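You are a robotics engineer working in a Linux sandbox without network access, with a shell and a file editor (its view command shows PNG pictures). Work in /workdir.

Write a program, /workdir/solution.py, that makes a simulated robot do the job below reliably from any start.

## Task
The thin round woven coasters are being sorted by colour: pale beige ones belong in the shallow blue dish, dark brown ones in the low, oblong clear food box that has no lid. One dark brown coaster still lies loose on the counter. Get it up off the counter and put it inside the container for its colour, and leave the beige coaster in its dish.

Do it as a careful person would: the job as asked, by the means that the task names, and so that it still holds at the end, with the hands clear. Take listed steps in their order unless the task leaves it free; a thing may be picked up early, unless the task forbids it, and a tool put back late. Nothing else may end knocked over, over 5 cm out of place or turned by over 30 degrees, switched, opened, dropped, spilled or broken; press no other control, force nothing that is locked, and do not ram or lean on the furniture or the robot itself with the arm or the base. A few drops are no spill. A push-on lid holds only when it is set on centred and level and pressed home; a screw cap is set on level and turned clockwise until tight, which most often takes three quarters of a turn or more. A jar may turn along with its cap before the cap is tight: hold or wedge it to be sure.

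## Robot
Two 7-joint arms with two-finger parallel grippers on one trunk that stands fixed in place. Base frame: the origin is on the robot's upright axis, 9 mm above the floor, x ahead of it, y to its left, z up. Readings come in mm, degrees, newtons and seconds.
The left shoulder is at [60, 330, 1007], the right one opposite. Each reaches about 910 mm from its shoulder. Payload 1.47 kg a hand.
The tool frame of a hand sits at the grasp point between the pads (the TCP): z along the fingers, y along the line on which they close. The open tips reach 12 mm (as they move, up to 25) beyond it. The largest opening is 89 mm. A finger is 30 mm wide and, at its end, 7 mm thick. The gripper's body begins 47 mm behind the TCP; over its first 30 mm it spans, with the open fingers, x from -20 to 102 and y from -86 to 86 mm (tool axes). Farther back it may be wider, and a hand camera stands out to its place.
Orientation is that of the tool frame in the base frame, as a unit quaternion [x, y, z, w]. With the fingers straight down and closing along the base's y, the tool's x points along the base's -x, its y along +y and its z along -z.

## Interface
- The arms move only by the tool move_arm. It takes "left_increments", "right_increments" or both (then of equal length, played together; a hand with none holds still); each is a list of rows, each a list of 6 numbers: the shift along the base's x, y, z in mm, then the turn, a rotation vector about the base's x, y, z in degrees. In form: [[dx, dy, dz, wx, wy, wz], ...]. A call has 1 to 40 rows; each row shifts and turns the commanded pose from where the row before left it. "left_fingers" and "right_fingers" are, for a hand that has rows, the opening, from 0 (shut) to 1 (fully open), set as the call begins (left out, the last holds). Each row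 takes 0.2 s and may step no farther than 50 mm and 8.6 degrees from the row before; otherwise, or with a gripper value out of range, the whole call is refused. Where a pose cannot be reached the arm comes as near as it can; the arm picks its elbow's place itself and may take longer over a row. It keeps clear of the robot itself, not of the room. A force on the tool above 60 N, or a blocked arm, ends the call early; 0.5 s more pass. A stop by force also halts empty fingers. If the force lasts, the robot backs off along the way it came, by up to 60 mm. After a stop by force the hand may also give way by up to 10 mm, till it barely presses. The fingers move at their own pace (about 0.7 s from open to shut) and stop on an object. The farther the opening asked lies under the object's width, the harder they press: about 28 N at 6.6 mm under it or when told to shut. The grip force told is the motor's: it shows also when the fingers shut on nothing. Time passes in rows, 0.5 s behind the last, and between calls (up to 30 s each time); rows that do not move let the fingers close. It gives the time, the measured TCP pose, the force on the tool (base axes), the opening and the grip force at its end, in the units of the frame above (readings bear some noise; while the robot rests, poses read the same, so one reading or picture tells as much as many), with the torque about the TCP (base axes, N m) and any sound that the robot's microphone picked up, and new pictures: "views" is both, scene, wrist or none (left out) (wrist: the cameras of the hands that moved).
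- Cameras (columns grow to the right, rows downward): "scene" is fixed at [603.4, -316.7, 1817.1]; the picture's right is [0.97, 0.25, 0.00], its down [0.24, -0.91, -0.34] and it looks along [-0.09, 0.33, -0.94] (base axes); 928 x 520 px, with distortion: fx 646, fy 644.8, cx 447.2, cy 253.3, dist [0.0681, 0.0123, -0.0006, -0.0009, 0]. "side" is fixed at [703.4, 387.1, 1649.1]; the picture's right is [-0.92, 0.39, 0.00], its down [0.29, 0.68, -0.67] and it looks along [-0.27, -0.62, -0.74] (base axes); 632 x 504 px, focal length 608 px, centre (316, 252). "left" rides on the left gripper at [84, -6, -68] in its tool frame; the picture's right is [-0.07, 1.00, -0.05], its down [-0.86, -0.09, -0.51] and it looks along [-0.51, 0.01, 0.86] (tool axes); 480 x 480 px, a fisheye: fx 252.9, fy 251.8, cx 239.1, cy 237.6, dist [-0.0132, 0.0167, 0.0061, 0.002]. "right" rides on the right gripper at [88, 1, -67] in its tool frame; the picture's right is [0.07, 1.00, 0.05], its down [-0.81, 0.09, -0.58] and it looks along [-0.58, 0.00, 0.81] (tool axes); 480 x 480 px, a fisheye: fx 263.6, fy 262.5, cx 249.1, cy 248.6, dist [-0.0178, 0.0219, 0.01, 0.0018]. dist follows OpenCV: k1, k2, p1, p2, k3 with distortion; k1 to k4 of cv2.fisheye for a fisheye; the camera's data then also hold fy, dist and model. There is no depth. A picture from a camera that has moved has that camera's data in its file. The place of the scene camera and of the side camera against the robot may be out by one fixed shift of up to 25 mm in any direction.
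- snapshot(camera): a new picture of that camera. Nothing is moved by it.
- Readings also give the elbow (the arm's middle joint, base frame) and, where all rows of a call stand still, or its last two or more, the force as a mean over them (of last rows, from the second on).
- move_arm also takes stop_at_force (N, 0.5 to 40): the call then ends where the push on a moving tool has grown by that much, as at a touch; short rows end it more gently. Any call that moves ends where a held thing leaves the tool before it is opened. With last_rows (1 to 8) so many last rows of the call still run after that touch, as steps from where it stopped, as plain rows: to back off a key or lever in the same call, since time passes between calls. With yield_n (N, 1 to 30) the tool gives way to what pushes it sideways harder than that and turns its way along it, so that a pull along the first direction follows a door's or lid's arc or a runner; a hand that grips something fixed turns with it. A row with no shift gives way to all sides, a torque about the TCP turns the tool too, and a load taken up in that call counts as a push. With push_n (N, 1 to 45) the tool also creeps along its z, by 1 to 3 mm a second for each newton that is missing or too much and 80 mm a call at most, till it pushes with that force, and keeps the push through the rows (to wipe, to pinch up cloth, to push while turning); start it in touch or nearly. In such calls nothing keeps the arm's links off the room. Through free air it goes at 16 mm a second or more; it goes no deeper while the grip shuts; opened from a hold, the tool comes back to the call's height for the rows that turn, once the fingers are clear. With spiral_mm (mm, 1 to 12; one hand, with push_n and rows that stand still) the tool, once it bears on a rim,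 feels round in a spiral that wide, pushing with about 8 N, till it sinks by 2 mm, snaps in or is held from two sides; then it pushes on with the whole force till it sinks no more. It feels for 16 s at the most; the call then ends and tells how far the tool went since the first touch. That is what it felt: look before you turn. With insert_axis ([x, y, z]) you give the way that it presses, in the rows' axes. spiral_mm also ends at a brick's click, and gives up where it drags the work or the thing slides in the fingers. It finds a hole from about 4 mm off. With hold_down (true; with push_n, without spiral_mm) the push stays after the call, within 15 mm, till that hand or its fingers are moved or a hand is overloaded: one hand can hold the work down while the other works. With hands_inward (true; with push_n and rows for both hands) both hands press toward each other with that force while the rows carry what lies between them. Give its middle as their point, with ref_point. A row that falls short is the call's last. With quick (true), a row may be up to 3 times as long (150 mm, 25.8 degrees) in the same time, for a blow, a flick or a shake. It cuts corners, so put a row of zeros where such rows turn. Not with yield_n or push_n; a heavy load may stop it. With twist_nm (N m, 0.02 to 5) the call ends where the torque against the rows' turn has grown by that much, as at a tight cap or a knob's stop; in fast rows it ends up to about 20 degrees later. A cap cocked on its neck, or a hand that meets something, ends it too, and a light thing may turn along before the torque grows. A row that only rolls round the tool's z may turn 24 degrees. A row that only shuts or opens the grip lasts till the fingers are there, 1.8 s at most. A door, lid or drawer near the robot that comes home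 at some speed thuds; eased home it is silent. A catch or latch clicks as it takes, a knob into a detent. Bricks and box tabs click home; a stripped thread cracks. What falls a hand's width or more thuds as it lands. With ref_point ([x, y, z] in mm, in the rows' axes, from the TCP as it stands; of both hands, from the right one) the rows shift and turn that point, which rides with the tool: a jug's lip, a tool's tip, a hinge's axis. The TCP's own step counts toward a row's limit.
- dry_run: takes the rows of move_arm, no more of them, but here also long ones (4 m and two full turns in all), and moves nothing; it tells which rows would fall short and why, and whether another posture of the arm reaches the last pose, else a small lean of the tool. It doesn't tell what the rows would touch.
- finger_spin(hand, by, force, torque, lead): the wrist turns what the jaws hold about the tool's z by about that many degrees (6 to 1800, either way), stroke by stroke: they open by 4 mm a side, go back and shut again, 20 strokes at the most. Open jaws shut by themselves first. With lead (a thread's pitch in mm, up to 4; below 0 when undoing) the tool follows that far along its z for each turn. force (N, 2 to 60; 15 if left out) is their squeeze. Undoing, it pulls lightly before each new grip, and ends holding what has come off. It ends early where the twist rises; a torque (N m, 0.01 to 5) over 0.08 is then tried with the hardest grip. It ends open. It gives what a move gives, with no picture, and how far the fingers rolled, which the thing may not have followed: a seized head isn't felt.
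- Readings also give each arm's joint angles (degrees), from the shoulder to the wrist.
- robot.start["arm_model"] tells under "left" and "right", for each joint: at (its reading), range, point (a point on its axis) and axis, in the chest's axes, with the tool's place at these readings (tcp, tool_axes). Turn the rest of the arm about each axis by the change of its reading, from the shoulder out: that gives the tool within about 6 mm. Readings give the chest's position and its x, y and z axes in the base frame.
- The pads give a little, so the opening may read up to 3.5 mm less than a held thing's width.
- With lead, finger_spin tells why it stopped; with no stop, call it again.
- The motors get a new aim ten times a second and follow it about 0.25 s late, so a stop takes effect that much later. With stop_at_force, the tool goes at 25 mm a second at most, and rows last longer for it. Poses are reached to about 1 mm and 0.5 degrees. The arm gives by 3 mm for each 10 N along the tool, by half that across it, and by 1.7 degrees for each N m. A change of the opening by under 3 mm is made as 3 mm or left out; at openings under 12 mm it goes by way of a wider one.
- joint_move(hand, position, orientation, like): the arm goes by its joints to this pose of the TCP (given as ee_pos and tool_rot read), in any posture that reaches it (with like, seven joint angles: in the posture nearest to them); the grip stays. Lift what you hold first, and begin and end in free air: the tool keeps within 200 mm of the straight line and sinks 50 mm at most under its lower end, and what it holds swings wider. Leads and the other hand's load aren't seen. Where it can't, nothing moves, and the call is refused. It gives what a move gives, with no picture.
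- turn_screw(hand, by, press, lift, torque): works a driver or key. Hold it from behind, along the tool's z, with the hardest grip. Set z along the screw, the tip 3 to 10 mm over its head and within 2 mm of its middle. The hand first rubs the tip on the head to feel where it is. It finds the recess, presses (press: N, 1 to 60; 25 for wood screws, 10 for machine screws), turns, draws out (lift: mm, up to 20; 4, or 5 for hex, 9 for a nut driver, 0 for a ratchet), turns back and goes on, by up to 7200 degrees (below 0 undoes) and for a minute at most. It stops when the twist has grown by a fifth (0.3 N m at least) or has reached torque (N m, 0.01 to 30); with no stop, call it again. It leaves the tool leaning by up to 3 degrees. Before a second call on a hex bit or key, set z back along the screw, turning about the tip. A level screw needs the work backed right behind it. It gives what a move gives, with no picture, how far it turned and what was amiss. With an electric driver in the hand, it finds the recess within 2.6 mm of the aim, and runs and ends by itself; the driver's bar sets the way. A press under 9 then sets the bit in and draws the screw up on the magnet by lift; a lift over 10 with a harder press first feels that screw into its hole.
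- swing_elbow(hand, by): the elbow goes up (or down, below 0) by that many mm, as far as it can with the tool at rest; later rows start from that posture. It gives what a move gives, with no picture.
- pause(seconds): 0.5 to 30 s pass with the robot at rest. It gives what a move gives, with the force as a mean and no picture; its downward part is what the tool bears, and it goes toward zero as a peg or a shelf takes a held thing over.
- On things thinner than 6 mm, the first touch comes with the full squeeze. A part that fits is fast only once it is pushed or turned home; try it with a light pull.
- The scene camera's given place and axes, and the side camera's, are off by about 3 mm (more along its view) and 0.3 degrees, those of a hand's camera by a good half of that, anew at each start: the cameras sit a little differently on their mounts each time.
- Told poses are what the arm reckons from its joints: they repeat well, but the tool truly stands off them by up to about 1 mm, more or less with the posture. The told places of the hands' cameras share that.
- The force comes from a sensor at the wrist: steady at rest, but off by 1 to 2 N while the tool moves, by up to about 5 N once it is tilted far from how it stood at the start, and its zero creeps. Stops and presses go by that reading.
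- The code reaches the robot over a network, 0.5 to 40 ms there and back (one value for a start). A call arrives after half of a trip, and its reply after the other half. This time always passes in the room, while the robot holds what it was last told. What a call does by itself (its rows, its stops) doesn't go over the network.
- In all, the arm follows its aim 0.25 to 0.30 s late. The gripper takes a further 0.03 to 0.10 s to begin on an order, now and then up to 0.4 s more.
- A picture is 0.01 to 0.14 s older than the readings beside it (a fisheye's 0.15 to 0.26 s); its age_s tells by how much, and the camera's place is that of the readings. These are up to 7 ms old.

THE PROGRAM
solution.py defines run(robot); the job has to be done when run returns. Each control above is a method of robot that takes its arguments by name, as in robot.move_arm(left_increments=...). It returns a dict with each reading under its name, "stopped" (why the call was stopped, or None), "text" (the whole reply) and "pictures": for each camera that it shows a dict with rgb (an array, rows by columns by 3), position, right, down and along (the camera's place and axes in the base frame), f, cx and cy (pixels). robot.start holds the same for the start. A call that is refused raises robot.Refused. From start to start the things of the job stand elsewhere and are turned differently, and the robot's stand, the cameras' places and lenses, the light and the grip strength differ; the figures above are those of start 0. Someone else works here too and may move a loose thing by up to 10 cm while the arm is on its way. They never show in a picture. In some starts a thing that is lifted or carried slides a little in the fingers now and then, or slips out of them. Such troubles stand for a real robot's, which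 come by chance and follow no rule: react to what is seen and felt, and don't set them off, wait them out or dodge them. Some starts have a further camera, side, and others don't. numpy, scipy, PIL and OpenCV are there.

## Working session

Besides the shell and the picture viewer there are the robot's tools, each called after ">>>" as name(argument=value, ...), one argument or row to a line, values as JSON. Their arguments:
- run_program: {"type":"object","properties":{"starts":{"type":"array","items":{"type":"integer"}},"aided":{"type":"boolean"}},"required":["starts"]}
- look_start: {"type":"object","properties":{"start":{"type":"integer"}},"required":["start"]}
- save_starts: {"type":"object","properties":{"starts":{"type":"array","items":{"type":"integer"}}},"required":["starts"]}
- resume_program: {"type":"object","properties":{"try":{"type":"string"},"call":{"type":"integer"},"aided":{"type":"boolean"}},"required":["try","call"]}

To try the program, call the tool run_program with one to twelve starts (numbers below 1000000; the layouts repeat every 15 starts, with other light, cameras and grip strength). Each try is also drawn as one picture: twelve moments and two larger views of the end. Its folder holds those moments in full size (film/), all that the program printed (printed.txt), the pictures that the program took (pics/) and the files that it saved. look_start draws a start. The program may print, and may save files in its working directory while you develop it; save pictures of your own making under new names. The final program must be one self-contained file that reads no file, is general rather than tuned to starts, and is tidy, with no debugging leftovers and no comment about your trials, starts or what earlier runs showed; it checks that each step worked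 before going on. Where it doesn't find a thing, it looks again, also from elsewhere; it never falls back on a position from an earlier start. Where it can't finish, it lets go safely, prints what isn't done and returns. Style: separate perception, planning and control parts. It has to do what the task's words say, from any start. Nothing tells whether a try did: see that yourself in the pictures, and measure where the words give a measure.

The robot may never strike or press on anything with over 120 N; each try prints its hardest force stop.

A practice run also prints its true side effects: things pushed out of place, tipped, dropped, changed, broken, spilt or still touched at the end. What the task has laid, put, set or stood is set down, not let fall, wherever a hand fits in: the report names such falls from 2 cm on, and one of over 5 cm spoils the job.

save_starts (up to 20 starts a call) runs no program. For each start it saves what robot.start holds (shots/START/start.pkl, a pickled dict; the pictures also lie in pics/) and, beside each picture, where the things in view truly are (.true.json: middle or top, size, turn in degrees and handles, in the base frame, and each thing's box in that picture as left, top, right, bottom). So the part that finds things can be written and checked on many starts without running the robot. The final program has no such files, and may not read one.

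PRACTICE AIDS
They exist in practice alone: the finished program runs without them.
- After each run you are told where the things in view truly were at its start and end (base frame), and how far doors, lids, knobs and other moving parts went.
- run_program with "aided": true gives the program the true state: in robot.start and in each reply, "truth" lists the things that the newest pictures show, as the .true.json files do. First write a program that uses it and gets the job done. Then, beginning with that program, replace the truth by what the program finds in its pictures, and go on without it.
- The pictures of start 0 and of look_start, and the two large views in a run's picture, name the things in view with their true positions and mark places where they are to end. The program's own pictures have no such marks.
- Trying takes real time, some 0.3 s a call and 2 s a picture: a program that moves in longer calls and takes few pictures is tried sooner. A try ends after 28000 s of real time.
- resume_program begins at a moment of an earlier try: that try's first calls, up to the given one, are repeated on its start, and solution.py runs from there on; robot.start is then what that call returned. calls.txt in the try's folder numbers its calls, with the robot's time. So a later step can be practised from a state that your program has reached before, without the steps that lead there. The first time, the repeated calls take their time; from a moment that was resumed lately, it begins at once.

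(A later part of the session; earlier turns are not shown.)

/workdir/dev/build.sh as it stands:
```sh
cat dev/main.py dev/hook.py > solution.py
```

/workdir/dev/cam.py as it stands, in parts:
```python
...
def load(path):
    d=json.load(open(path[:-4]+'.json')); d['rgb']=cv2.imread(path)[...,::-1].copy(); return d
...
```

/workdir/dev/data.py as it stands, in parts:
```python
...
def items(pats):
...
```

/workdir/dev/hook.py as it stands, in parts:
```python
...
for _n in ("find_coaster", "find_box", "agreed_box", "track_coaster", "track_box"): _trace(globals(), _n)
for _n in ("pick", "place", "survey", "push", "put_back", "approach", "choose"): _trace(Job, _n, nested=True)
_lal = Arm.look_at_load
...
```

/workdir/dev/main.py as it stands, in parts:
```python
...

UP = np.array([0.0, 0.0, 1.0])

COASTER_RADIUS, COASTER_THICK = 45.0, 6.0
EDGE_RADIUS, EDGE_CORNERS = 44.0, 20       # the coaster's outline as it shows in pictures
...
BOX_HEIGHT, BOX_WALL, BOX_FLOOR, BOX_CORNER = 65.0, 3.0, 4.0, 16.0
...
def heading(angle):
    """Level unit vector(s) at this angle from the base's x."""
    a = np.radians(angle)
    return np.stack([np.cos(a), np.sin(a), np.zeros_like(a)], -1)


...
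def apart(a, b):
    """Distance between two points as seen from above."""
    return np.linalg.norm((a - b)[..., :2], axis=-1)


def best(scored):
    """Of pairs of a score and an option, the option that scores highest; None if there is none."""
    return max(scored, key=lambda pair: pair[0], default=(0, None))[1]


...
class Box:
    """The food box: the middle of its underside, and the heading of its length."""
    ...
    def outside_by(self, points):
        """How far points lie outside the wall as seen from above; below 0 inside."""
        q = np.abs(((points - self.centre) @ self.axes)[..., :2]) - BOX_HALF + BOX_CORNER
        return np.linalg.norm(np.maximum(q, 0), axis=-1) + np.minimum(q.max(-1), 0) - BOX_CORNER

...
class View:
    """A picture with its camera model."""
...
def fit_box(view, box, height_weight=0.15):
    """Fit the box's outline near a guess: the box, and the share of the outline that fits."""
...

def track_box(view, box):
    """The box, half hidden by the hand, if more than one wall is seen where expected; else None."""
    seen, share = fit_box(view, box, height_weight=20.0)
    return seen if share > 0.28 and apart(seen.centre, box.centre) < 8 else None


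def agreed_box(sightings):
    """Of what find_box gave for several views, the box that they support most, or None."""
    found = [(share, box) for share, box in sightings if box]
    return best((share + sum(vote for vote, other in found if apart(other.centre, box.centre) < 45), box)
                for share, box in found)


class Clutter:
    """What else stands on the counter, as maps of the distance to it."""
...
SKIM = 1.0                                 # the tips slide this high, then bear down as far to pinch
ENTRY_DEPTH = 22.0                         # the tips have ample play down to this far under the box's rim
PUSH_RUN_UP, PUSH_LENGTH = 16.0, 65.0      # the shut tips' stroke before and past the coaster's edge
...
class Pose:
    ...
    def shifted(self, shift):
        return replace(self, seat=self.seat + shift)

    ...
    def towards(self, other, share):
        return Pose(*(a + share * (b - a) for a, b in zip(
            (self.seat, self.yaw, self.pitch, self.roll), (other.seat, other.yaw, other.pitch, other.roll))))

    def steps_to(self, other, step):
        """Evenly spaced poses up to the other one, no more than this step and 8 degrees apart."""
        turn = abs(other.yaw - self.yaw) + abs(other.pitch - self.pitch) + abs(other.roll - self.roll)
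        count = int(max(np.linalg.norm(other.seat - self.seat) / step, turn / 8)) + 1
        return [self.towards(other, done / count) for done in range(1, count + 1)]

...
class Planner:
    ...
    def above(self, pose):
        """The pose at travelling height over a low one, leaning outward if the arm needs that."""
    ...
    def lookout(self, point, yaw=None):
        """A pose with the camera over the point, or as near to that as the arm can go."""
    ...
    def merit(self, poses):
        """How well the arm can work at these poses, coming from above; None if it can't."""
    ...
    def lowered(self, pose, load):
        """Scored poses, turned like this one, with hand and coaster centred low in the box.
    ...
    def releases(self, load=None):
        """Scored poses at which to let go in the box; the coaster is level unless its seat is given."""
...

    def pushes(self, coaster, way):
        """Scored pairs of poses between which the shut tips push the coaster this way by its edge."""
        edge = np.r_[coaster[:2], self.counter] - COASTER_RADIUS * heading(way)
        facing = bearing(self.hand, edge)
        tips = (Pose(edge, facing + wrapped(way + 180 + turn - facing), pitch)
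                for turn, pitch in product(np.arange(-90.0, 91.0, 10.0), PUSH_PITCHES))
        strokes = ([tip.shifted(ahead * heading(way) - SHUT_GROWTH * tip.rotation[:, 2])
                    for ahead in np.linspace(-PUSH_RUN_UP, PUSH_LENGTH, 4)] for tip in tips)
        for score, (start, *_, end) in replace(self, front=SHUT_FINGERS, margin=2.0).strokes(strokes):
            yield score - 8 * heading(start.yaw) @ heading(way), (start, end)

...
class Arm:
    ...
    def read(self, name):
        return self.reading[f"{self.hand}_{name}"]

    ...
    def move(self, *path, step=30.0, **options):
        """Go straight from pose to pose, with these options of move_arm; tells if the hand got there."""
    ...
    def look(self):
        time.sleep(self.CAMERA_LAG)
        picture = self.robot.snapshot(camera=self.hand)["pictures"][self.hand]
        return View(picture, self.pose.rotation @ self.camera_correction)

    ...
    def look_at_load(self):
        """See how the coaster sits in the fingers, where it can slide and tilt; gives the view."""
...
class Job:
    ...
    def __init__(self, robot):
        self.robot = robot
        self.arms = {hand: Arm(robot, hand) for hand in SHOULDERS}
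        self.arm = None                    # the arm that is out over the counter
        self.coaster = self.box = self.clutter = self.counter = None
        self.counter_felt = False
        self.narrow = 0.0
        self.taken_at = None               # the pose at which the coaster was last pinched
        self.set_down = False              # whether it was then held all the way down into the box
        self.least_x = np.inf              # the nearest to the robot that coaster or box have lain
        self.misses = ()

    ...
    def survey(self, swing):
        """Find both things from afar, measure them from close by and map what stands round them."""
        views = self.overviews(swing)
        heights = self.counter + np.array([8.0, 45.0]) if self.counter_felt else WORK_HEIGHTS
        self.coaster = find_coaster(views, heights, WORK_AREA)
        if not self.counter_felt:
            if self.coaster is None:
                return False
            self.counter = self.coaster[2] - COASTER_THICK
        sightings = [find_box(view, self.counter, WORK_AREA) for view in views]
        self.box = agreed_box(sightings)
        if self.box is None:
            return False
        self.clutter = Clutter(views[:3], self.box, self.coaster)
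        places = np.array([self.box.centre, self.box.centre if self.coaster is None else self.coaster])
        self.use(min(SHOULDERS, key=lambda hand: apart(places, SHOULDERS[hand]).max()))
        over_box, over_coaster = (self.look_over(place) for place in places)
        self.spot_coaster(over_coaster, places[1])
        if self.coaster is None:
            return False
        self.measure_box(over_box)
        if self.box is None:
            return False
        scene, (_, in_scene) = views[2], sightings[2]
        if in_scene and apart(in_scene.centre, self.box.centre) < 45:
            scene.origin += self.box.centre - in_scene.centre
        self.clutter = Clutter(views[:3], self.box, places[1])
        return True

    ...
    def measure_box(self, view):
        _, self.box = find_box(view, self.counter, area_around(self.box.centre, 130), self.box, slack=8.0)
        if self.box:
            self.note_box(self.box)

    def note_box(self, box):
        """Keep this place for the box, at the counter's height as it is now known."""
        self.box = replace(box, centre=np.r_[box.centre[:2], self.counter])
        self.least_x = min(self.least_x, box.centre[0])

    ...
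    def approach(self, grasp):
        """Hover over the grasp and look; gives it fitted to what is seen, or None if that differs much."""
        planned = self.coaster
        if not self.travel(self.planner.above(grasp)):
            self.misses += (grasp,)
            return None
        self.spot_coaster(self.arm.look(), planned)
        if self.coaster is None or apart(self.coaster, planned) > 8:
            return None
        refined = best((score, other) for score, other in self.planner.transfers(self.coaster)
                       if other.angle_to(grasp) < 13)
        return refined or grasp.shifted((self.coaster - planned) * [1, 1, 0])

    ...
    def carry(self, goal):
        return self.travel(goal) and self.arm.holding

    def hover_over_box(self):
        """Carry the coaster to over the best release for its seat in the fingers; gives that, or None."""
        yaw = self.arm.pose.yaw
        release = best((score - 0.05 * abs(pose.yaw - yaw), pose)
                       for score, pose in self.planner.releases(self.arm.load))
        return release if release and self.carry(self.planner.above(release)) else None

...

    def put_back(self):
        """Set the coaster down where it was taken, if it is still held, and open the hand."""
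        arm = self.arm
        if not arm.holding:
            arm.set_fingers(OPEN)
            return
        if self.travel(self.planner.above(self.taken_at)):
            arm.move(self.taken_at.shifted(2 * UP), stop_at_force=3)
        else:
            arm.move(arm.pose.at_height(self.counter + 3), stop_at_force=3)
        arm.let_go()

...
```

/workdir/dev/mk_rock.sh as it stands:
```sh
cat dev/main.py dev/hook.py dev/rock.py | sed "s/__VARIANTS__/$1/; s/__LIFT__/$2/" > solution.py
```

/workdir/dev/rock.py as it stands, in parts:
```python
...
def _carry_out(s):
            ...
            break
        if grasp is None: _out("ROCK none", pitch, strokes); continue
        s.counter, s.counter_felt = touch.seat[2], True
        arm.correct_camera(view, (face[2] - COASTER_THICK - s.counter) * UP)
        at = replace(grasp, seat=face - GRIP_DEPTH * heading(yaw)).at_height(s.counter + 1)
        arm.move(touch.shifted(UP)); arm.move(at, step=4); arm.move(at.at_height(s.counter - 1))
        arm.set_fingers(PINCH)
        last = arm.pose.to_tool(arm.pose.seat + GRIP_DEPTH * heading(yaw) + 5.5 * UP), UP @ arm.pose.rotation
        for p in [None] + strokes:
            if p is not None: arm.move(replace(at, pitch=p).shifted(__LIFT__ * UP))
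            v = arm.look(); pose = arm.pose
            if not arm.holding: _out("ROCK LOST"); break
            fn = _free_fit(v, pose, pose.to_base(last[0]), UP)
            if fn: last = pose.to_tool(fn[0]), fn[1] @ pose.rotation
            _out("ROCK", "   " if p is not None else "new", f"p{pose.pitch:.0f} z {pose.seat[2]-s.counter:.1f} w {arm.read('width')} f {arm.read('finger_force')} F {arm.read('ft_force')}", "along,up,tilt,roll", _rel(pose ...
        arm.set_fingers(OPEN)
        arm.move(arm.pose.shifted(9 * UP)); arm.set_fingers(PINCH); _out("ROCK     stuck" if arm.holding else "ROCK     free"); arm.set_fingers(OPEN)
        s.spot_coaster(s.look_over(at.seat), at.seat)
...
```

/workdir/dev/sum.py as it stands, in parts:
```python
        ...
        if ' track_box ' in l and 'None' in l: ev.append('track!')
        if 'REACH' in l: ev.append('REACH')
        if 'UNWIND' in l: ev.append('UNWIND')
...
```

```bash
cd /workdir && grep -h -E "^ROCK" runs/036_*/trace.txt | cut -c1-250
```

```text
ROCK new p5 z 0.6 w 88.8 f 24.4 F [0.6, -0.7, 3.0] along,up,tilt,roll [2.4 5.1 0.6 0.3] tool [-12.2   7.2] t 36.8
ROCK     p35 z 2.6 w 88.8 f 25.0 F [1.5, -1.2, 4.2] along,up,tilt,roll [ 0.9  7.1 -4.   2.6] tool [-10.2   6.7] t 38.4
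ROCK     p5 z 0.7 w 88.8 f 24.1 F [-0.7, 0.4, 4.5] along,up,tilt,roll [3.  5.2 0.9 0.2] tool [-11.5   7.1] t 40.0
ROCK     p35 z 1.6 w 88.8 f 25.0 F [0.8, -0.4, 4.4] along,up,tilt,roll [ 1.4  7.3 -3.6  2.3] tool [-9.7  6.8] t 41.6
ROCK     p6 z 1.2 w 88.8 f 24.0 F [-0.5, -0.2, 4.5] along,up,tilt,roll [ 3.5  5.1  1.4 -0.1] tool [-11.    7.3] t 43.3
ROCK     free
ROCK new p35 z 0.7 w 88.3 f 25.9 F [-0.8, 0.5, 3.1] along,up,tilt,roll [2.4 5.2 0.3 0.4] tool [-10.    9.1] t 67.7
ROCK     p6 z 5.3 w 88.3 f 26.8 F [-2.0, -0.4, 7.7] along,up,tilt,roll [3.9 3.6 4.6 0.5] tool [-10.8   8.8] t 69.3
ROCK     p34 z 0.7 w 88.3 f 26.0 F [1.2, -1.0, 6.4] along,up,tilt,roll [ 2.9  6.3 -1.2  0.4] tool [-9.1  8.3] t 71.0
ROCK     p6 z 2.2 w 88.3 f 27.2 F [-1.9, 0.6, 7.4] along,up,tilt,roll [4.5 4.6 1.9 0.5] tool [-10.1   7.9] t 72.6
ROCK     p34 z 1.5 w 88.3 f 26.5 F [2.6, -1.4, 7.3] along,up,tilt,roll [ 2.5  7.9 -4.3  0.4] tool [-8.5  6.9] t 74.5
ROCK     free
ROCK new p20 z 0.5 w 88.3 f 23.5 F [-1.5, 0.1, 3.9] along,up,tilt,roll [ 2.3  5.   0.4 -0.5] tool [-11.2   8.1] t 98.9
ROCK     p45 z 1.5 w 88.1 f 23.6 F [-0.3, -0.1, 3.9] along,up,tilt,roll [ 0.8  6.2 -0.6 -0.3] tool [-10.    8.1] t 100.5
ROCK     p21 z 2.2 w 88.3 f 23.2 F [-1.8, 0.3, 5.1] along,up,tilt,roll [ 2.3  5.5  3.7 -0.3] tool [-10.9   7.7] t 102.1
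ROCK     p44 z 0.5 w 88.3 f 23.4 F [1.3, -0.3, 4.9] along,up,tilt,roll [ 0.6  6.8 -0.   0.1] tool [-9.8  7.5] t 103.8
ROCK     p21 z 2.5 w 88.3 f 23.8 F [-2.2, -0.3, 6.1] along,up,tilt,roll [ 2.3  6.1  5.3 -0.1] tool [-10.7   7.1] t 105.4
ROCK     free
ROCK new p5 z 0.5 w 88.4 f 26.7 F [-0.6, 0.1, 3.6] along,up,tilt,roll [ 0.8  5.1  0.5 -0.5] tool [-13.7   7. ] t 53.5
ROCK     p35 z 4.8 w 88.4 f 26.5 F [3.2, -0.4, 5.4] along,up,tilt,roll [-0.4  6.7 -6.2  0.4] tool [-11.5   6.3] t 55.1
ROCK     p6 z 1.6 w 88.4 f 26.4 F [-1.3, 1.2, 7.7] along,up,tilt,roll [ 2.1  4.3  0.4 -0.5] tool [-12.5   7.9] t 56.7
ROCK     p34 z 0.7 w 88.4 f 25.9 F [0.5, 0.7, 6.8] along,up,tilt,roll [ 0.8  6.7 -0.8 -0.5] tool [-10.6   6.9] t 58.6
ROCK     p6 z 2.3 w 88.4 f 26.8 F [-1.1, 1.2, 7.1] along,up,tilt,roll [ 2.4  5.   2.7 -0.6] tool [-12.1   7.3] t 60.2
ROCK     free
ROCK new p35 z 0.6 w 88.4 f 23.6 F [-0.5, 0.4, 4.1] along,up,tilt,roll [2.8 5.1 0.9 0.6] tool [-9.8  9.4] t 84.3
ROCK     p5 z 1.4 w 88.4 f 23.4 F [-0.9, 0.6, 3.8] along,up,tilt,roll [3.6 4.4 1.3 0.1] tool [-11.    7.9] t 86.0
ROCK     p35 z 6.2 w 88.4 f 23.3 F [3.6, -2.7, 7.4] along,up,tilt,roll [ 1.9  7.2 -9.7  0.9] tool [-9.3  7.2] t 87.6
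ROCK     p5 z 1.0 w 88.4 f 24.0 F [-2.3, -0.1, 9.3] along,up,tilt,roll [ 4.5  5.   1.6 -0.2] tool [-10.    7.4] t 89.5
ROCK     p35 z 0.9 w 88.4 f 23.8 F [2.8, -2.1, 7.2] along,up,tilt,roll [ 3.   8.3 -3.3  1.4] tool [-7.8  6.9] t 91.1
ROCK     stuck
ROCK new p20 z 0.3 w 88.4 f 26.1 F [-0.5, 0.0, 3.3] along,up,tilt,roll [3.  5.7 0.3 0. ] tool [-10.2   7.7] t 115.3
ROCK     p45 z 3.5 w 88.4 f 26.6 F [2.2, -1.6, 5.5] along,up,tilt,roll [ 1.4  6.6 -4.1 -1.5] tool [-9.4  8.3] t 117.0
ROCK     p21 z 2.7 w 88.4 f 26.4 F [-0.7, 0.5, 6.4] along,up,tilt,roll [ 3.   5.7  3.8 -0.1] tool [-10.2   7.7] t 118.6
ROCK     p44 z 0.5 w 88.4 f 25.4 F [1.9, -1.1, 6.9] along,up,tilt,roll [ 1.6  7.2 -0.9 -0.8] tool [-8.8  7.9] t 120.3
ROCK     p21 z 2.5 w 88.4 f 26.4 F [-2.2, 0.9, 7.4] along,up,tilt,roll [3.3 6.  4.1 0.3] tool [-9.8  7.5] t 121.9
ROCK     free
ROCK new p5 z 0.5 w 88.4 f 23.8 F [-1.1, 0.1, 4.0] along,up,tilt,roll [ 2.1  5.2  0.3 -0.3] tool [-12.4   7. ] t 59.4
ROCK     p35 z 0.5 w 88.4 f 23.1 F [-0.3, 0.5, 2.5] along,up,tilt,roll [ 0.1  8.5 -1.   0.5] tool [-10.    5.1] t 61.1
ROCK     p5 z 1.5 w 88.4 f 23.5 F [-0.4, 0.0, 1.1] along,up,tilt,roll [ 2.4  5.9  2.1 -0.4] tool [-12.1   6.3] t 62.9
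ROCK     p35 z 1.3 w 88.4 f 23.6 F [-0.7, -0.4, 0.9] along,up,tilt,roll [ 0.1  8.7 -2.3  0.4] tool [-9.9  4.9] t 64.5
ROCK     p5 z 3.4 w 88.4 f 23.4 F [-1.4, -0.7, 2.7] along,up,tilt,roll [ 2.6  5.6  5.6 -0.5] tool [-11.9   6.7] t 66.2
ROCK     free
ROCK new p35 z 0.8 w 88.4 f 23.1 F [-1.2, 1.0, 3.9] along,up,tilt,roll [1.7 5.3 0.5 0.4] tool [-10.5   8.6] t 90.2
ROCK     p5 z 1.6 w 88.4 f 23.5 F [-1.2, 0.0, 4.6] along,up,tilt,roll [3.5 3.3 0.5 0.1] tool [-11.2   9. ] t 92.0
ROCK     p35 z 0.6 w 88.4 f 23.4 F [1.2, -0.1, 3.7] along,up,tilt,roll [ 1.8  6.8 -0.9  1.2] tool [-9.6  7.4] t 93.8
ROCK     p5 z 0.8 w 88.4 f 24.0 F [-0.9, 0.5, 3.1] along,up,tilt,roll [3.7 3.7 0.6 0.1] tool [-11.    8.7] t 95.4
ROCK     p35 z 1.5 w 88.4 f 23.5 F [-0.3, 0.2, 2.2] along,up,tilt,roll [ 2.   7.6 -3.3  0.5] tool [-9.   6.9] t 97.1
ROCK     free
ROCK new p20 z 0.6 w 88.4 f 23.2 F [-1.1, -0.2, 3.2] along,up,tilt,roll [ 2.2  5.   0.8 -0.7] tool [-11.2   8. ] t 120.6
ROCK     p45 z 1.1 w 88.0 f 22.6 F [-1.4, 0.1, 2.2] along,up,tilt,roll [ 1.   7.4 -0.2 -1.2] tool [-9.1  7.5] t 122.2
ROCK     p20 z 1.8 w 88.4 f 23.0 F [-0.9, -0.4, 3.2] along,up,tilt,roll [ 2.4  5.2  3.2 -0.8] tool [-11.    7.9] t 123.9
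ROCK     p45 z 1.2 w 88.0 f 23.6 F [-0.1, -0.6, 1.5] along,up,tilt,roll [ 0.7  8.4 -2.1 -1.3] tool [-8.6  6.5] t 125.5
ROCK     p20 z 1.0 w 88.4 f 24.0 F [0.3, 0.0, 2.1] along,up,tilt,roll [ 2.9  6.5  3.3 -0.5] tool [-10.1   6.9] t 127.2
ROCK     free
```

```bash
cd /workdir && python3 - <<'E'
s=open('dev/rock.py').read()
s=s.replace("for p in [None] + strokes:","for p in [None] + [1] * 4:")
s=s.replace("arm.move(replace(at, pitch=p).shifted(__LIFT__ * UP))","arm.move(*[replace(at, pitch=q).shifted(__LIFT__ * UP) for q in strokes])")
open('dev/rock.py','w').write(s)
E
sh dev/mk_rock.sh "[[20,50,0,50,0,20],[25,45,15,45,15,25]]" 0.0
```

```text
(no output)
```

>>> run_program(
  starts=[113,102,107,106],
  aided=true,
)

```text
start 113: the program ran to its end; ended at 123 s after 62 calls; force stops 0; side effects: none; picture: runs/037_start113/film.png
truly, at the start (base frame, mm): woven coaster middle [642.0, 152.0, 919.0], turned -29.0 degrees; foodbox top [693.0, -129.0, 920.0], turned -59.0 degrees
truly, at the end (base frame, mm): woven coaster middle [643.0, 157.0, 919.0], turned -28.0 degrees; foodbox top [693.0, -129.0, 920.0], turned -59.0 degrees; food box middle [693.0, -129.0, 948.0], turned -59.0 degrees
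Not done properly: the dark coaster lies in the food box, but it slipped and fell in.

start 102: the program ran to its end; ended at 81 s after 44 calls; force stops 0; side effects: none; picture: runs/037_start102/film.png
truly, at the start (base frame, mm): woven coaster middle [625.0, 212.0, 932.0], turned -180.0 degrees; foodbox top [624.0, -13.0, 933.0], turned -150.0 degrees; food box middle [624.0, -13.0, 961.0], turned -150.0 degrees
truly, at the end (base frame, mm): woven coaster middle [628.0, 120.0, 932.0], turned -180.0 degrees; foodbox top [624.0, -13.0, 933.0], turned -150.0 degrees; back left burner knob middle [541.0, -511.0, 837.0], turned to 0.0 degrees (shut 0.0, open 180.0)
truly, parts that move: back left burner knob turns from 0 (shut) to 180 (open) degrees: 0 at the start, 0 to 0 on the way, 0 at the end
Not done properly: the dark coaster lies in the food box, but it slipped and fell in.

start 107: the program ran to its end; ended at 85 s after 45 calls; force stops 0; side effects: none; picture: runs/037_start107/film.png
truly, at the start (base frame, mm): woven coaster middle [682.0, 147.0, 928.0], turned 30.0 degrees; foodbox top [762.0, -87.0, 929.0], turned -116.0 degrees
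truly, at the end (base frame, mm): woven coaster middle [750.0, 167.0, 928.0], turned 29.0 degrees; foodbox top [762.0, -87.0, 929.0], turned -116.0 degrees
Not done properly: the dark coaster lies in the food box, but it slipped and fell in.

start 106: the program ran to its end; ended at 118 s after 61 calls; force stops 0; side effects: none; picture: runs/037_start106/film.png
truly, at the start (base frame, mm): woven coaster middle [600.0, 250.0, 932.0], turned 128.0 degrees; foodbox top [668.0, 96.0, 933.0], turned -173.0 degrees; food box middle [668.0, 96.0, 961.0], turned -173.0 degrees
truly, at the end (base frame, mm): woven coaster middle [598.0, 251.0, 932.0], turned 127.0 degrees; foodbox top [668.0, 96.0, 933.0], turned -173.0 degrees; woven coaster middle [699.0, 495.0, 942.0], turned -85.0 degrees; shallow dish middle [699.0, 495.0, 944.0], turned -85.0 degrees; back left burner knob middle [544.0, -475.0, 837.0], turned to 0.0 degrees (shut 0.0, open 180.0); food box middle [668.0, 96.0, 961.0], turned -173.0 degrees
truly, parts that move: back left burner knob turns from 0 (shut) to 180 (open) degrees: 0 at the start, 0 to 0 on the way, 0 at the end
Not done properly: the dark coaster lies in the food box, but it slipped and fell in.
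```

```bash
cd /workdir && grep -h -E "^ROCK" runs/037_*/trace.txt | cut -c1-250
```

```text
ROCK none 20 [50, 0, 50, 0, 20]
ROCK new p24 z 0.7 w 88.3 f 26.3 F [0.2, -0.6, 2.9] along,up,tilt,roll [ 3.7  5.4  0.7 -0.4] tool [-9.4  8.6] t 50.5
ROCK     p25 z 2.1 w 88.3 f 26.2 F [-1.6, -0.5, 6.1] along,up,tilt,roll [ 3.7  6.5 -2.6 -0.4] tool [-9.   7.7] t 54.7
ROCK     p25 z 0.6 w 88.3 f 25.9 F [1.3, -0.5, 5.0] along,up,tilt,roll [ 4.2  7.7 -1.5 -0. ] tool [-8.   6.8] t 58.9
ROCK     p25 z 0.7 w 88.3 f 26.5 F [0.0, -0.7, 4.8] along,up,tilt,roll [ 4.5  8.3 -1.7 -0.1] tool [-7.4  6.4] t 63.2
ROCK     p25 z 0.7 w 88.3 f 26.7 F [-0.5, -0.7, 5.7] along,up,tilt,roll [ 5.1  8.9 -0.7 -0.5] tool [-6.6  6. ] t 67.4
ROCK     free
ROCK new p20 z 0.5 w 88.4 f 23.6 F [-0.1, 0.9, 4.1] along,up,tilt,roll [ 3.1  5.4  0.2 -0. ] tool [-10.3   8. ] t 37.8
ROCK     p19 z 0.7 w 88.4 f 23.4 F [-0.8, -0.6, 4.4] along,up,tilt,roll [ 3.2  8.  -3.6 -0.2] tool [-9.4  5.5] t 44.2
ROCK     p21 z 1.1 w 88.4 f 23.3 F [-1.0, -0.8, 2.7] along,up,tilt,roll [ 2.8  9.7 -6.4  0.3] tool [-8.9  3.9] t 50.7
ROCK     p20 z 0.9 w 88.1 f 22.2 F [-1.5, -0.3, 2.7] along,up,tilt,roll [ 3.2 12.  -9.3  0.3] tool [-7.9  1.8] t 57.1
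ROCK     p20 z 0.8 w 88.1 f 22.5 F [-1.1, -1.1, 4.0] along,up,tilt,roll [ 4.5 16.4 -5.2  0.9] tool [-5.1 -1.8] t 63.6
ROCK     free
ROCK new p25 z 0.5 w 88.4 f 24.0 F [-2.3, 0.0, 5.3] along,up,tilt,roll [1.4 5.5 0.3 0. ] tool [-11.5   7.6] t 88.9
ROCK     p25 z 0.5 w 88.4 f 24.3 F [-0.8, -1.5, 4.3] along,up,tilt,roll [ 1.7  6.9 -1.6  0.1] tool [-10.6   6.5] t 93.2
ROCK     p25 z 0.7 w 88.4 f 24.2 F [0.2, -1.5, 2.5] along,up,tilt,roll [ 1.6  8.1 -3.4 -0.3] tool [-10.1   5.3] t 97.4
ROCK     p25 z 0.8 w 88.4 f 23.7 F [0.5, -1.3, 2.2] along,up,tilt,roll [ 1.8  8.9 -3.3  0. ] tool [-9.6  4.7] t 101.7
ROCK     p25 z 0.3 w 88.4 f 24.0 F [-0.4, -0.6, 2.3] along,up,tilt,roll [ 2.3 10.6 -0.9  0. ] tool [-8.5  3.4] t 106.1
ROCK     free
ROCK none 20 [50, 0, 50, 0, 20]
ROCK new p25 z 0.4 w 88.4 f 23.4 F [-1.0, -0.1, 3.4] along,up,tilt,roll [2.9 5.6 0.5 0.6] tool [-10.1   8.1] t 56.0
ROCK     p24 z 0.6 w 88.4 f 23.1 F [0.3, -0.7, 3.3] along,up,tilt,roll [ 3.7  6.2 -0.5  0.4] tool [-9.1  7.9] t 60.2
ROCK     p26 z 0.4 w 88.4 f 23.3 F [1.4, -1.0, 3.1] along,up,tilt,roll [4.2 7.  0.7 0.4] tool [-8.1  7.5] t 64.5
ROCK     p25 z 0.3 w 88.4 f 23.6 F [0.3, -1.0, 2.9] along,up,tilt,roll [4.9 7.9 2.5 0.7] tool [-7.2  7. ] t 68.7
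ROCK     p25 z 0.4 w 88.4 f 23.4 F [-0.6, 0.1, 2.4] along,up,tilt,roll [5.4 8.5 3.4 0.8] tool [-6.5  6.5] t 72.9
ROCK     free
ROCK new p20 z 0.7 w 88.4 f 26.5 F [-0.3, -0.1, 2.9] along,up,tilt,roll [2.3 4.9 0.7 0.1] tool [-11.2   8.2] t 44.1
ROCK     p19 z 0.4 w 88.4 f 26.1 F [-0.7, 0.0, 3.0] along,up,tilt,roll [ 2.8  6.4 -1.1  0.1] tool [-10.2   6.8] t 50.6
ROCK     p20 z 1.4 w 88.4 f 25.8 F [0.2, -0.4, 2.3] along,up,tilt,roll [ 2.9  8.3 -4.7 -0.1] tool [-9.4  5.2] t 57.0
ROCK     p20 z 0.4 w 88.4 f 26.2 F [0.7, -1.3, 2.6] along,up,tilt,roll [ 3.6  9.6 -5.   0.2] tool [-8.4  4.2] t 63.5
ROCK     p21 z 1.7 w 88.4 f 25.9 F [1.0, -0.7, 2.7] along,up,tilt,roll [ 3.4 10.7 -8.3  0.4] tool [-8.1  3.1] t 69.9
ROCK     free
ROCK new p25 z 0.8 w 88.4 f 25.8 F [0.1, -0.8, 2.9] along,up,tilt,roll [ 2.5  5.   0.7 -0.6] tool [-10.6   8.6] t 93.9
ROCK     p25 z 0.8 w 88.4 f 26.3 F [1.4, -0.3, 4.1] along,up,tilt,roll [ 2.7  5.3 -0.2 -0.4] tool [-10.4   8.3] t 98.1
ROCK     p25 z 0.7 w 88.4 f 26.3 F [0.7, 0.7, 3.9] along,up,tilt,roll [ 3.   6.5 -1.5 -0.4] tool [-9.5  7.3] t 102.3
ROCK     p25 z 0.8 w 88.4 f 25.8 F [1.2, 0.6, 3.9] along,up,tilt,roll [ 3.4  7.5 -2.8 -0.7] tool [-8.7  6.7] t 106.6
ROCK     p25 z 0.7 w 88.4 f 26.5 F [1.4, -0.2, 3.0] along,up,tilt,roll [ 4.   8.7 -3.4 -0.4] tool [-7.7  5.8] t 110.8
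ROCK     free
```

```bash
cd /workdir && cat > dev/t30.py <<'E'
import sys,glob,re,ast,numpy as np
R=[]
for d in sorted((x for a in sys.argv[1:] for x in glob.glob(f'runs/{a}_start*')),key=lambda x:int(x.split('start')[1])%15):
    L=open(d+'/trace.txt').read().split('\n'); n=int(d.split('start')[1])
    ks=[i for i,l in enumerate(L) if 'pick  -> True' in l]
    if not ks: continue
    k=ks[-1]; c=b=None; P=[]
    for l in L[k:]:
        m=re.search(r'^\s*([\d.]+) move \(Pose\[([^\]]*)\] y(\S+) p(\S+) r(-?\d+)',l)
        if m: P.append(np.array(m[2].split(),float))
        if 'true coaster' in l and c is None:
            q=np.array(ast.literal_eval(l[l.index('['):l.index(']')+1]))
            if q[2]>970: c=q
        if 'true box' in l and b is None: b=np.array(ast.literal_eval(l[l.index('['):l.index(']')+1])); y=np.radians(float(l.split()[-1]))
        if ' place ' in l: break
    if c is None or b is None or len(P)<3: continue
    A=np.array([[np.cos(y),np.sin(y)],[-np.sin(y),np.cos(y)]])
    e=A@(c-b)[:2]; f=A@(P[2]-P[1])[:2]; R.append((*e,*f))
    if abs(e[1])>3 or abs(f[1])>3: print(f'L{n%15}',d,e.round(1),f.round(1))
R=np.array(R); print(len(R),np.sqrt((R**2).mean(0)).round(2),abs(R).max(0).round(1))
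E
python3 dev/t30.py 028 030 032 034 035
```

```text
L0 runs/028_start60 [-0.1 -8.6] [0.4 9.5]
L1 runs/028_start61 [-0.7  2.1] [-2.9 -5. ]
L1 runs/034_start106 [-1.6 -4.8] [1.3 4.3]
L2 runs/028_start62 [-9.8  8.6] [ 1.  -8.7]
L3 runs/028_start63 [0.8 4.4] [-0.2 -5. ]
L4 runs/032_start109 [-2.6 -3.2] [0.6 3.1]
L5 runs/028_start65 [-0.7 -4.1] [1.3 4.9]
L6 runs/034_start111 [ 8.3 -4. ] [-1.5  2.7]
L7 runs/034_start112 [1.5 3.3] [-3.5 -2.9]
L9 runs/028_start69 [1.3 6.2] [-0.7 -6.8]
L11 runs/028_start56 [-5.  8.] [-3.1 -7.7]
L11 runs/030_start26 [-11.  -4.] [2.4 3.7]
L11 runs/032_start101 [-5. -4.] [-2.6  4.3]
L11 runs/035_start131 [-4. -4.] [-3.5  3.5]
L12 runs/028_start57 [0.5 8.9] [ -1.  -11.1]
L13 runs/028_start58 [ -2.  -11.9] [ 2.7 13.4]
L13 runs/032_start103 [ 6.5 -5.6] [ 0.7 81.1]
53 [ 3.88  3.66  2.52 11.79] [12.  11.9 10.5 81.1]
```

```bash
cd /workdir && cat > dev/t31.py <<'E'
import sys,pickle,glob; sys.path.insert(0,'/workdir/dev')
import main as M, numpy as np
from multiprocessing import Pool
def one(d):
    try: log=pickle.load(open(d+'/log.pkl','rb'))
    except Exception: return []
    out=[]; rng=np.random.default_rng(0)
    B=[x for r in log for x in (r.get('truth') or []) if x['name']=='foodbox']
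    if not B: return []
    b=B[0]
    for r in log[:2]:
        for cam,p in r['pictures'].items():
            v=M.View(p)
            box=M.Box(np.array(b['top'])-4*M.UP+np.r_[rng.normal(0,1.7,2),0],b['yaw'])
            row=[int(d.split('start')[1]),cam=='left']
            for w in (0.15,20):
                f,s=M.fit_box(v,box,w); row+=[s,M.apart(f.centre,box.centre)]
            far=M.Box(box.centre+rng.uniform(25,100)*M.heading(rng.uniform(0,360)),box.yaw)
            f,s=M.fit_box(v,far,20); row+=[s,M.apart(f.centre,far.centre)]
            out.append(row)
    return out
if __name__=='__main__':
    R=np.array(sum(Pool(4).map(one,sorted(x for a in sys.argv[1:] for x in glob.glob(f'/workdir/runs/{a}_start*'))),[]))
    np.set_printoptions(precision=2,suppress=True); print(len(R)); print(np.percentile(R,[0,5,25,50,75,95,100],axis=0))
    print(R[np.argsort(R[:,4])[:8]]); print(R[np.argsort(-R[:,6])[:8]])
E
python3 dev/t31.py 026 028 032 034 035
```

```text
120
[[  0.     0.     0.25   3.26   0.25   0.35   0.     0.  ]
 [ 30.75   0.     0.57   6.51   0.58   1.41   0.     0.  ]
 [ 53.5    0.     0.8    9.99   0.77   3.63   0.     0.  ]
 [ 85.5    0.5    0.96  12.2    0.95   5.97   0.     0.  ]
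 [113.25   1.     1.    14.22   1.     9.95   0.38  14.35]
 [128.05   1.     1.    19.76   1.    12.16   0.68  21.44]
 [131.     1.     1.    23.99   1.    16.65   1.    30.54]]
[[104.     1.     0.25   8.04   0.25  10.67   0.     0.  ]
 [ 60.     1.     0.48   6.42   0.49  10.15   0.     0.  ]
 [ 45.     1.     0.5    3.26   0.5    5.77   0.     0.  ]
 [119.     1.     0.56  21.56   0.54   9.21   0.26  10.09]
 [129.     0.     0.78  10.23   0.55   0.81   0.     0.  ]
 [120.     1.     0.58  14.78   0.58   9.99   0.58  25.25]
 [ 69.     1.     0.57   7.34   0.58   1.83   0.35   5.61]
 [ 50.     1.     0.35  21.51   0.58   6.68   0.     0.  ]]
[[ 56.     1.     1.    11.66   1.    10.41   1.    23.21]
 [131.     1.     1.    14.06   1.    12.43   1.    17.86]
 [107.     1.     1.    12.58   1.     6.14   0.96  15.16]
 [122.     1.     1.    12.92   1.    11.63   0.8   16.89]
 [ 70.     1.     0.75  15.8    0.75  12.52   0.73  19.46]
 [ 64.     1.     0.8   12.68   0.81   9.86   0.73  14.07]
 [ 59.     1.     0.98  22.18   0.98   5.48   0.68  12.32]
 [  0.     1.     0.65  17.32   0.62   6.29   0.62  25.15]]
```

```bash
cd /workdir && python3 - <<'E'
s=open('dev/main.py').read()
def rep(a,b):
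    global s
    assert s.count(a)==1,(s.count(a),a)
    s=s.replace(a,b)
def between(a,b,new):
    global s
    i=s.index(a); j=s.index(b,i)
    s=s[:i]+new+s[j:]
between('def track_box(','def agreed_box(','''def track_box(view, box, walls=1):
    """The box, which the hand may half hide, if more than so many walls are where expected; else None."""
    seen, share = fit_box(view, box, height_weight=20.0)
    return seen if 4 * share > walls + 0.12 and apart(seen.centre, box.centre) < 8 else None


''')
rep('''    def pushes(self, coaster, way):''','''    def beside_box(self, start, release):
        """Where the coaster is last clear of the box on its way there, turned as far as the arm allows."""
        way = [release] + release.steps_to(start, 10)
        last = next((pose for pose in way if self.box.outside_by(pose.seat) > COASTER_RADIUS + 15), start)
        turned = (self.above(replace(pose, seat=last.seat)) for pose in way)
        return next((pose for pose in turned if self.merit([pose]) is not None), self.above(last))

    def way_in(self, release):
        """Poses over the release: at travelling height, a little lower, and inside the box's mouth."""
        high = self.above(release)
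        to_mouth = high.seat[2] - self.counter - BOX_HEIGHT + MOUTH_DEPTH
        return [high.towards(release, min(down / (high.seat[2] - release.seat[2]), 1))
                for down in (0, 5, to_mouth)]

    def pushes(self, coaster, way):''')
s=s.replace('ENTRY_DEPTH','MOUTH_DEPTH')
between('    def hover_over_box(self):','    def put_back(','''    def bring_to_box(self, enter):
        """Carry the coaster over the box, or on into its mouth; gives the release under it, or None.

        Only the fingertips hold it, and it would fall worst over the rim, so that is crossed in one go.
        """
        arm, planner, start = self.arm, self.planner, self.arm.pose
        release = best((score - 0.05 * abs(pose.yaw - start.yaw), pose)
                       for score, pose in planner.releases(arm.load))
        if release is None:
            return None
        way = planner.way_in(release) if enter else [planner.above(release)]
        arrived = self.carry(planner.beside_box(start, release)) and arm.move(*way, step=45)
        return release if arrived and arm.holding else None

    def lower(self, release):
        """Line the release up with the box and ease down to it; tells if the coaster got to the floor."""
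        arm = self.arm
        release = best(self.planner.lowered(release, arm.load))
        if release is None:
            return False
        arm.move(arm.pose.shifted((release.seat - arm.pose.seat) * LEVEL), release, stop_at_force=4)
        return arm.pose.seat[2] < release.seat[2] + 8

    def place(self):
        """Bring the coaster down into the box by sight; tells if it is there."""
        arm = self.arm
        arm.look_at_load()
        sure = self.box_unmoved()
        for _ in range(self.LOWERINGS):
            release = self.box and self.bring_to_box(enter=sure)
            if release is None:
                return False
            seen = track_box(arm.look_at_load(), self.box)
            if seen:
                self.note_box(seen)
            if (seen or sure) and self.lower(release):
                return True
            if not (arm.holding and self.carry(self.planner.lookout(self.box.centre, arm.pose.yaw))):
                return False
            self.measure_box(arm.look_at_load())
            sure = True
        return False

''')
rep('''    def note_box(self, box):''','''    def box_unmoved(self):
        """Whether the idle hand's camera still sees the box where it did in the survey."""
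        return any(track_box(self.arms[hand].look(), box, walls=2)
                   for hand, box in self.box_from_afar.items() if hand != self.arm.hand)

    def note_box(self, box):''')
between('        scene, (_, in_scene) = views[2]','        self.clutter = Clutter(views[:3], self.box, places[1])','''        agreeing = [box if box and apart(box.centre, self.box.centre) < 45 else None for _, box in sightings]
        self.box_from_afar = {hand: box for hand, box in zip(self.arms, agreeing) if box}
        if in_scene := agreeing[2]:
            views[2].origin += self.box.centre - in_scene.centre
''')
rep('''        self.counter_felt = False
''','''        self.box_from_afar = {}            # by hand: the box as its camera saw it from the rest pose
        self.counter_felt = False
''')
rep('''UP = np.array([0.0, 0.0, 1.0])
''','''UP = np.array([0.0, 0.0, 1.0])
LEVEL = 1 - UP
''')
rep("(self.coaster - planned) * [1, 1, 0]","(self.coaster - planned) * LEVEL")
open('dev/main.py','w').write(s)
h=open('dev/hook.py').read()
h=h.replace('"approach", "choose")','"approach", "choose", "box_unmoved")')
open('dev/hook.py','w').write(h)
t=open('dev/sum.py').read()
t=t.replace("        if 'REACH' in l","        if ' box_unmoved ' in l and 'False' in l: ev.append('UNSURE')\n        if 'REACH' in l")
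open('dev/sum.py','w').write(t)
E
sh dev/build.sh
```

```text
(no output)
```

>>> run_program(
  starts=[120,122,125,132,133,134,136,138,139,141,144,146],
  aided=true,
)

```text
start 120: the program ran to its end; ended at 50 s after 29 calls; force stops 0; side effects: coaster was dropped, not set down; woven coaster was let fall 9 cm into its place; picture: runs/038_start120/film.png
truly, at the start (base frame, mm): woven coaster middle [762.0, -27.0, 914.0], turned -79.0 degrees; foodbox top [571.0, -172.0, 915.0], turned 126.0 degrees; food box middle [571.0, -172.0, 944.0], turned 126.0 degrees
truly, at the end (base frame, mm): woven coaster middle [562.0, -163.0, 918.0], turned -79.0 degrees; foodbox top [571.0, -172.0, 915.0], turned 126.0 degrees; food box middle [571.0, -172.0, 944.0], turned 126.0 degrees
Not done properly: the dark coaster lies in the food box, but it slipped and fell in.

start 122: the program ran to its end; ended at 74 s after 43 calls; force stops 0; side effects: none; picture: runs/038_start122/film.png
truly, at the start (base frame, mm): woven coaster middle [682.0, 147.0, 928.0], turned 30.0 degrees; foodbox top [762.0, -87.0, 929.0], turned -116.0 degrees
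truly, at the end (base frame, mm): woven coaster middle [762.0, -88.0, 932.0], turned -14.0 degrees; foodbox top [762.0, -87.0, 929.0], turned -116.0 degrees
The dark coaster has been set down in the food box.

start 125: the program ran to its end; ended at 66 s after 38 calls; force stops 0; side effects: coaster was dropped, not set down; woven coaster was let fall 8 cm into its place; picture: runs/038_start125/film.png
truly, at the start (base frame, mm): woven coaster middle [607.0, 144.0, 925.0], turned -92.0 degrees; foodbox top [596.0, -119.0, 926.0], turned -4.0 degrees; food box middle [596.0, -119.0, 955.0], turned -4.0 degrees
truly, at the end (base frame, mm): woven coaster middle [626.0, -120.0, 929.0], turned -172.0 degrees; foodbox top [596.0, -119.0, 926.0], turned -4.0 degrees; food box middle [596.0, -119.0, 955.0], turned -4.0 degrees; woven coaster middle [708.0, 385.0, 936.0], turned -90.0 degrees; shallow dish middle [708.0, 385.0, 937.0], turned -90.0 degrees
truly, parts that move: blender pulse button slides from 0 (shut) to 4 (open) mm: -0 at the start, -0 to -0 on the way, -0 at the end; igniter button slides from 0 (shut) to 4 (open) mm: -0 at the start, -0 to -0 on the way, -0 at the end
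Not done properly: the dark coaster lies in the food box, but it slipped and fell in.

start 132: the program ran to its end; ended at 61 s after 34 calls; force stops 0; side effects: none; picture: runs/038_start132/film.png
truly, at the start (base frame, mm): woven coaster middle [625.0, 212.0, 932.0], turned -180.0 degrees; foodbox top [624.0, -13.0, 933.0], turned -150.0 degrees; food box middle [624.0, -13.0, 961.0], turned -150.0 degrees
truly, at the end (base frame, mm): woven coaster middle [622.0, -13.0, 936.0], turned 128.0 degrees; foodbox top [624.0, -13.0, 933.0], turned -150.0 degrees; back left burner knob middle [541.0, -511.0, 837.0], turned to 0.0 degrees (shut 0.0, open 180.0)
truly, parts that move: back left burner knob turns from 0 (shut) to 180 (open) degrees: 0 at the start, 0 to 0 on the way, 0 at the end
The dark coaster has been set down in the food box.

start 133: the program ran to its end; ended at 72 s after 43 calls; force stops 0; side effects: none; picture: runs/038_start133/film.png
truly, at the start (base frame, mm): woven coaster middle [604.0, 152.0, 926.0], turned -122.0 degrees; foodbox top [623.0, -4.0, 927.0], turned 5.0 degrees; food box middle [623.0, -4.0, 955.0], turned 5.0 degrees
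truly, at the end (base frame, mm): woven coaster middle [620.0, -2.0, 930.0], turned -118.0 degrees; foodbox top [623.0, -4.0, 927.0], turned 5.0 degrees; woven coaster middle [666.0, 450.0, 936.0], turned -86.0 degrees; shallow dish middle [666.0, 450.0, 937.0], turned -86.0 degrees
The dark coaster has been set down in the food box.

start 134: the program ran to its end; ended at 85 s after 50 calls; force stops 0; side effects: none; picture: runs/038_start134/film.png
truly, at the start (base frame, mm): woven coaster middle [641.0, 94.0, 931.0], turned 95.0 degrees; foodbox top [729.0, -178.0, 932.0], turned 30.0 degrees
truly, at the end (base frame, mm): woven coaster middle [736.0, -172.0, 935.0], turned -25.0 degrees; foodbox top [729.0, -179.0, 932.0], turned 30.0 degrees; food box middle [729.0, -179.0, 961.0], turned 30.0 degrees
The dark coaster has been set down in the food box.

start 136: the program ran to its end; ended at 59 s after 34 calls; force stops 0; side effects: none; picture: runs/038_start136/film.png
truly, at the start (base frame, mm): woven coaster middle [600.0, 250.0, 932.0], turned 128.0 degrees; foodbox top [668.0, 96.0, 933.0], turned -173.0 degrees; food box middle [668.0, 96.0, 961.0], turned -173.0 degrees
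truly, at the end (base frame, mm): woven coaster middle [672.0, 97.0, 936.0], turned 37.0 degrees; foodbox top [668.0, 96.0, 933.0], turned -173.0 degrees; woven coaster middle [699.0, 495.0, 942.0], turned -85.0 degrees; shallow dish middle [699.0, 495.0, 944.0], turned -85.0 degrees; back left burner knob middle [544.0, -475.0, 837.0], turned to 0.0 degrees (shut 0.0, open 180.0); food box middle [668.0, 96.0, 961.0], turned -173.0 degrees
truly, parts that move: back left burner knob turns from 0 (shut) to 180 (open) degrees: 0 at the start, 0 to 0 on the way, 0 at the end
The dark coaster has been set down in the food box.

start 138: the program ran to its end; ended at 97 s after 59 calls; force stops 0; side effects: none; picture: runs/038_start138/film.png
truly, at the start (base frame, mm): woven coaster middle [597.0, 258.0, 918.0], turned -171.0 degrees; foodbox top [648.0, -18.0, 919.0], turned -106.0 degrees; food box middle [648.0, -18.0, 947.0], turned -106.0 degrees
truly, at the end (base frame, mm): woven coaster middle [645.0, -17.0, 922.0], turned 130.0 degrees; foodbox top [648.0, -18.0, 919.0], turned -106.0 degrees; woven coaster middle [627.0, 397.0, 928.0], turned -88.0 degrees; shallow dish middle [627.0, 397.0, 930.0], turned -88.0 degrees; back left burner knob middle [471.0, -502.0, 823.0], turned to 0.0 degrees (shut 0.0, open 180.0)
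truly, parts that move: back left burner knob turns from 0 (shut) to 180 (open) degrees: 0 at the start, 0 to 0 on the way, 0 at the end
The dark coaster has been set down in the food box.

start 139: the program ran to its end; ended at 60 s after 34 calls; force stops 0; side effects: none; picture: runs/038_start139/film.png
truly, at the start (base frame, mm): woven coaster middle [680.0, 101.0, 932.0], turned 69.0 degrees; foodbox top [750.0, -74.0, 933.0], turned -37.0 degrees
truly, at the end (base frame, mm): woven coaster middle [749.0, -74.0, 936.0], turned 132.0 degrees; foodbox top [750.0, -74.0, 933.0], turned -37.0 degrees; woven coaster middle [744.0, 366.0, 942.0], turned -89.0 degrees; shallow dish middle [744.0, 366.0, 944.0], turned -89.0 degrees
The dark coaster has been set down in the food box.

start 141: the program ran to its end; ended at 72 s after 43 calls; force stops 0; side effects: none; picture: runs/038_start141/film.png
truly, at the start (base frame, mm): woven coaster middle [653.0, 214.0, 924.0], turned -168.0 degrees; foodbox top [706.0, 35.0, 925.0], turned -52.0 degrees; food box middle [706.0, 35.0, 953.0], turned -52.0 degrees
truly, at the end (base frame, mm): woven coaster middle [710.0, 27.0, 928.0], turned -176.0 degrees; foodbox top [706.0, 35.0, 925.0], turned -52.0 degrees; woven coaster middle [656.0, 488.0, 934.0], turned -84.0 degrees; shallow dish middle [656.0, 488.0, 936.0], turned -84.0 degrees; back left burner knob middle [524.0, -519.0, 829.0], turned to 0.0 degrees (shut 0.0, open 180.0)
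truly, parts that move: back left burner knob turns from 0 (shut) to 180 (open) degrees: 0 at the start, 0 to 0 on the way, 0 at the end
The dark coaster has been set down in the food box.

start 144: the program ran to its end; ended at 62 s after 34 calls; force stops 0; side effects: none; picture: runs/038_start144/film.png
truly, at the start (base frame, mm): woven coaster middle [779.0, 96.0, 932.0], turned -124.0 degrees; foodbox top [641.0, -143.0, 933.0], turned -150.0 degrees; food box middle [641.0, -143.0, 962.0], turned -150.0 degrees
truly, at the end (base frame, mm): woven coaster middle [639.0, -143.0, 936.0], turned 154.0 degrees; foodbox top [641.0, -143.0, 933.0], turned -150.0 degrees; food box middle [641.0, -143.0, 962.0], turned -150.0 degrees
truly, parts that move: blender pulse button slides from 0 (shut) to 4 (open) mm: -0 at the start, -0 to -0 on the way, -0 at the end; igniter button slides from 0 (shut) to 4 (open) mm: -0 at the start, -0 to -0 on the way, -0 at the end
The dark coaster has been set down in the food box.

start 146: the program ran to its end; ended at 91 s after 50 calls; force stops 0; side effects: woven coaster was let fall 2 cm into its place; picture: runs/038_start146/film.png
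truly, at the start (base frame, mm): woven coaster middle [679.0, 104.0, 931.0], turned -176.0 degrees; foodbox top [711.0, -35.0, 932.0], turned -180.0 degrees; food box middle [711.0, -35.0, 960.0], turned -180.0 degrees
truly, at the end (base frame, mm): woven coaster middle [719.0, -40.0, 935.0], turned 11.0 degrees; foodbox top [711.0, -35.0, 932.0], turned -180.0 degrees
The dark coaster has been set down in the food box.
```

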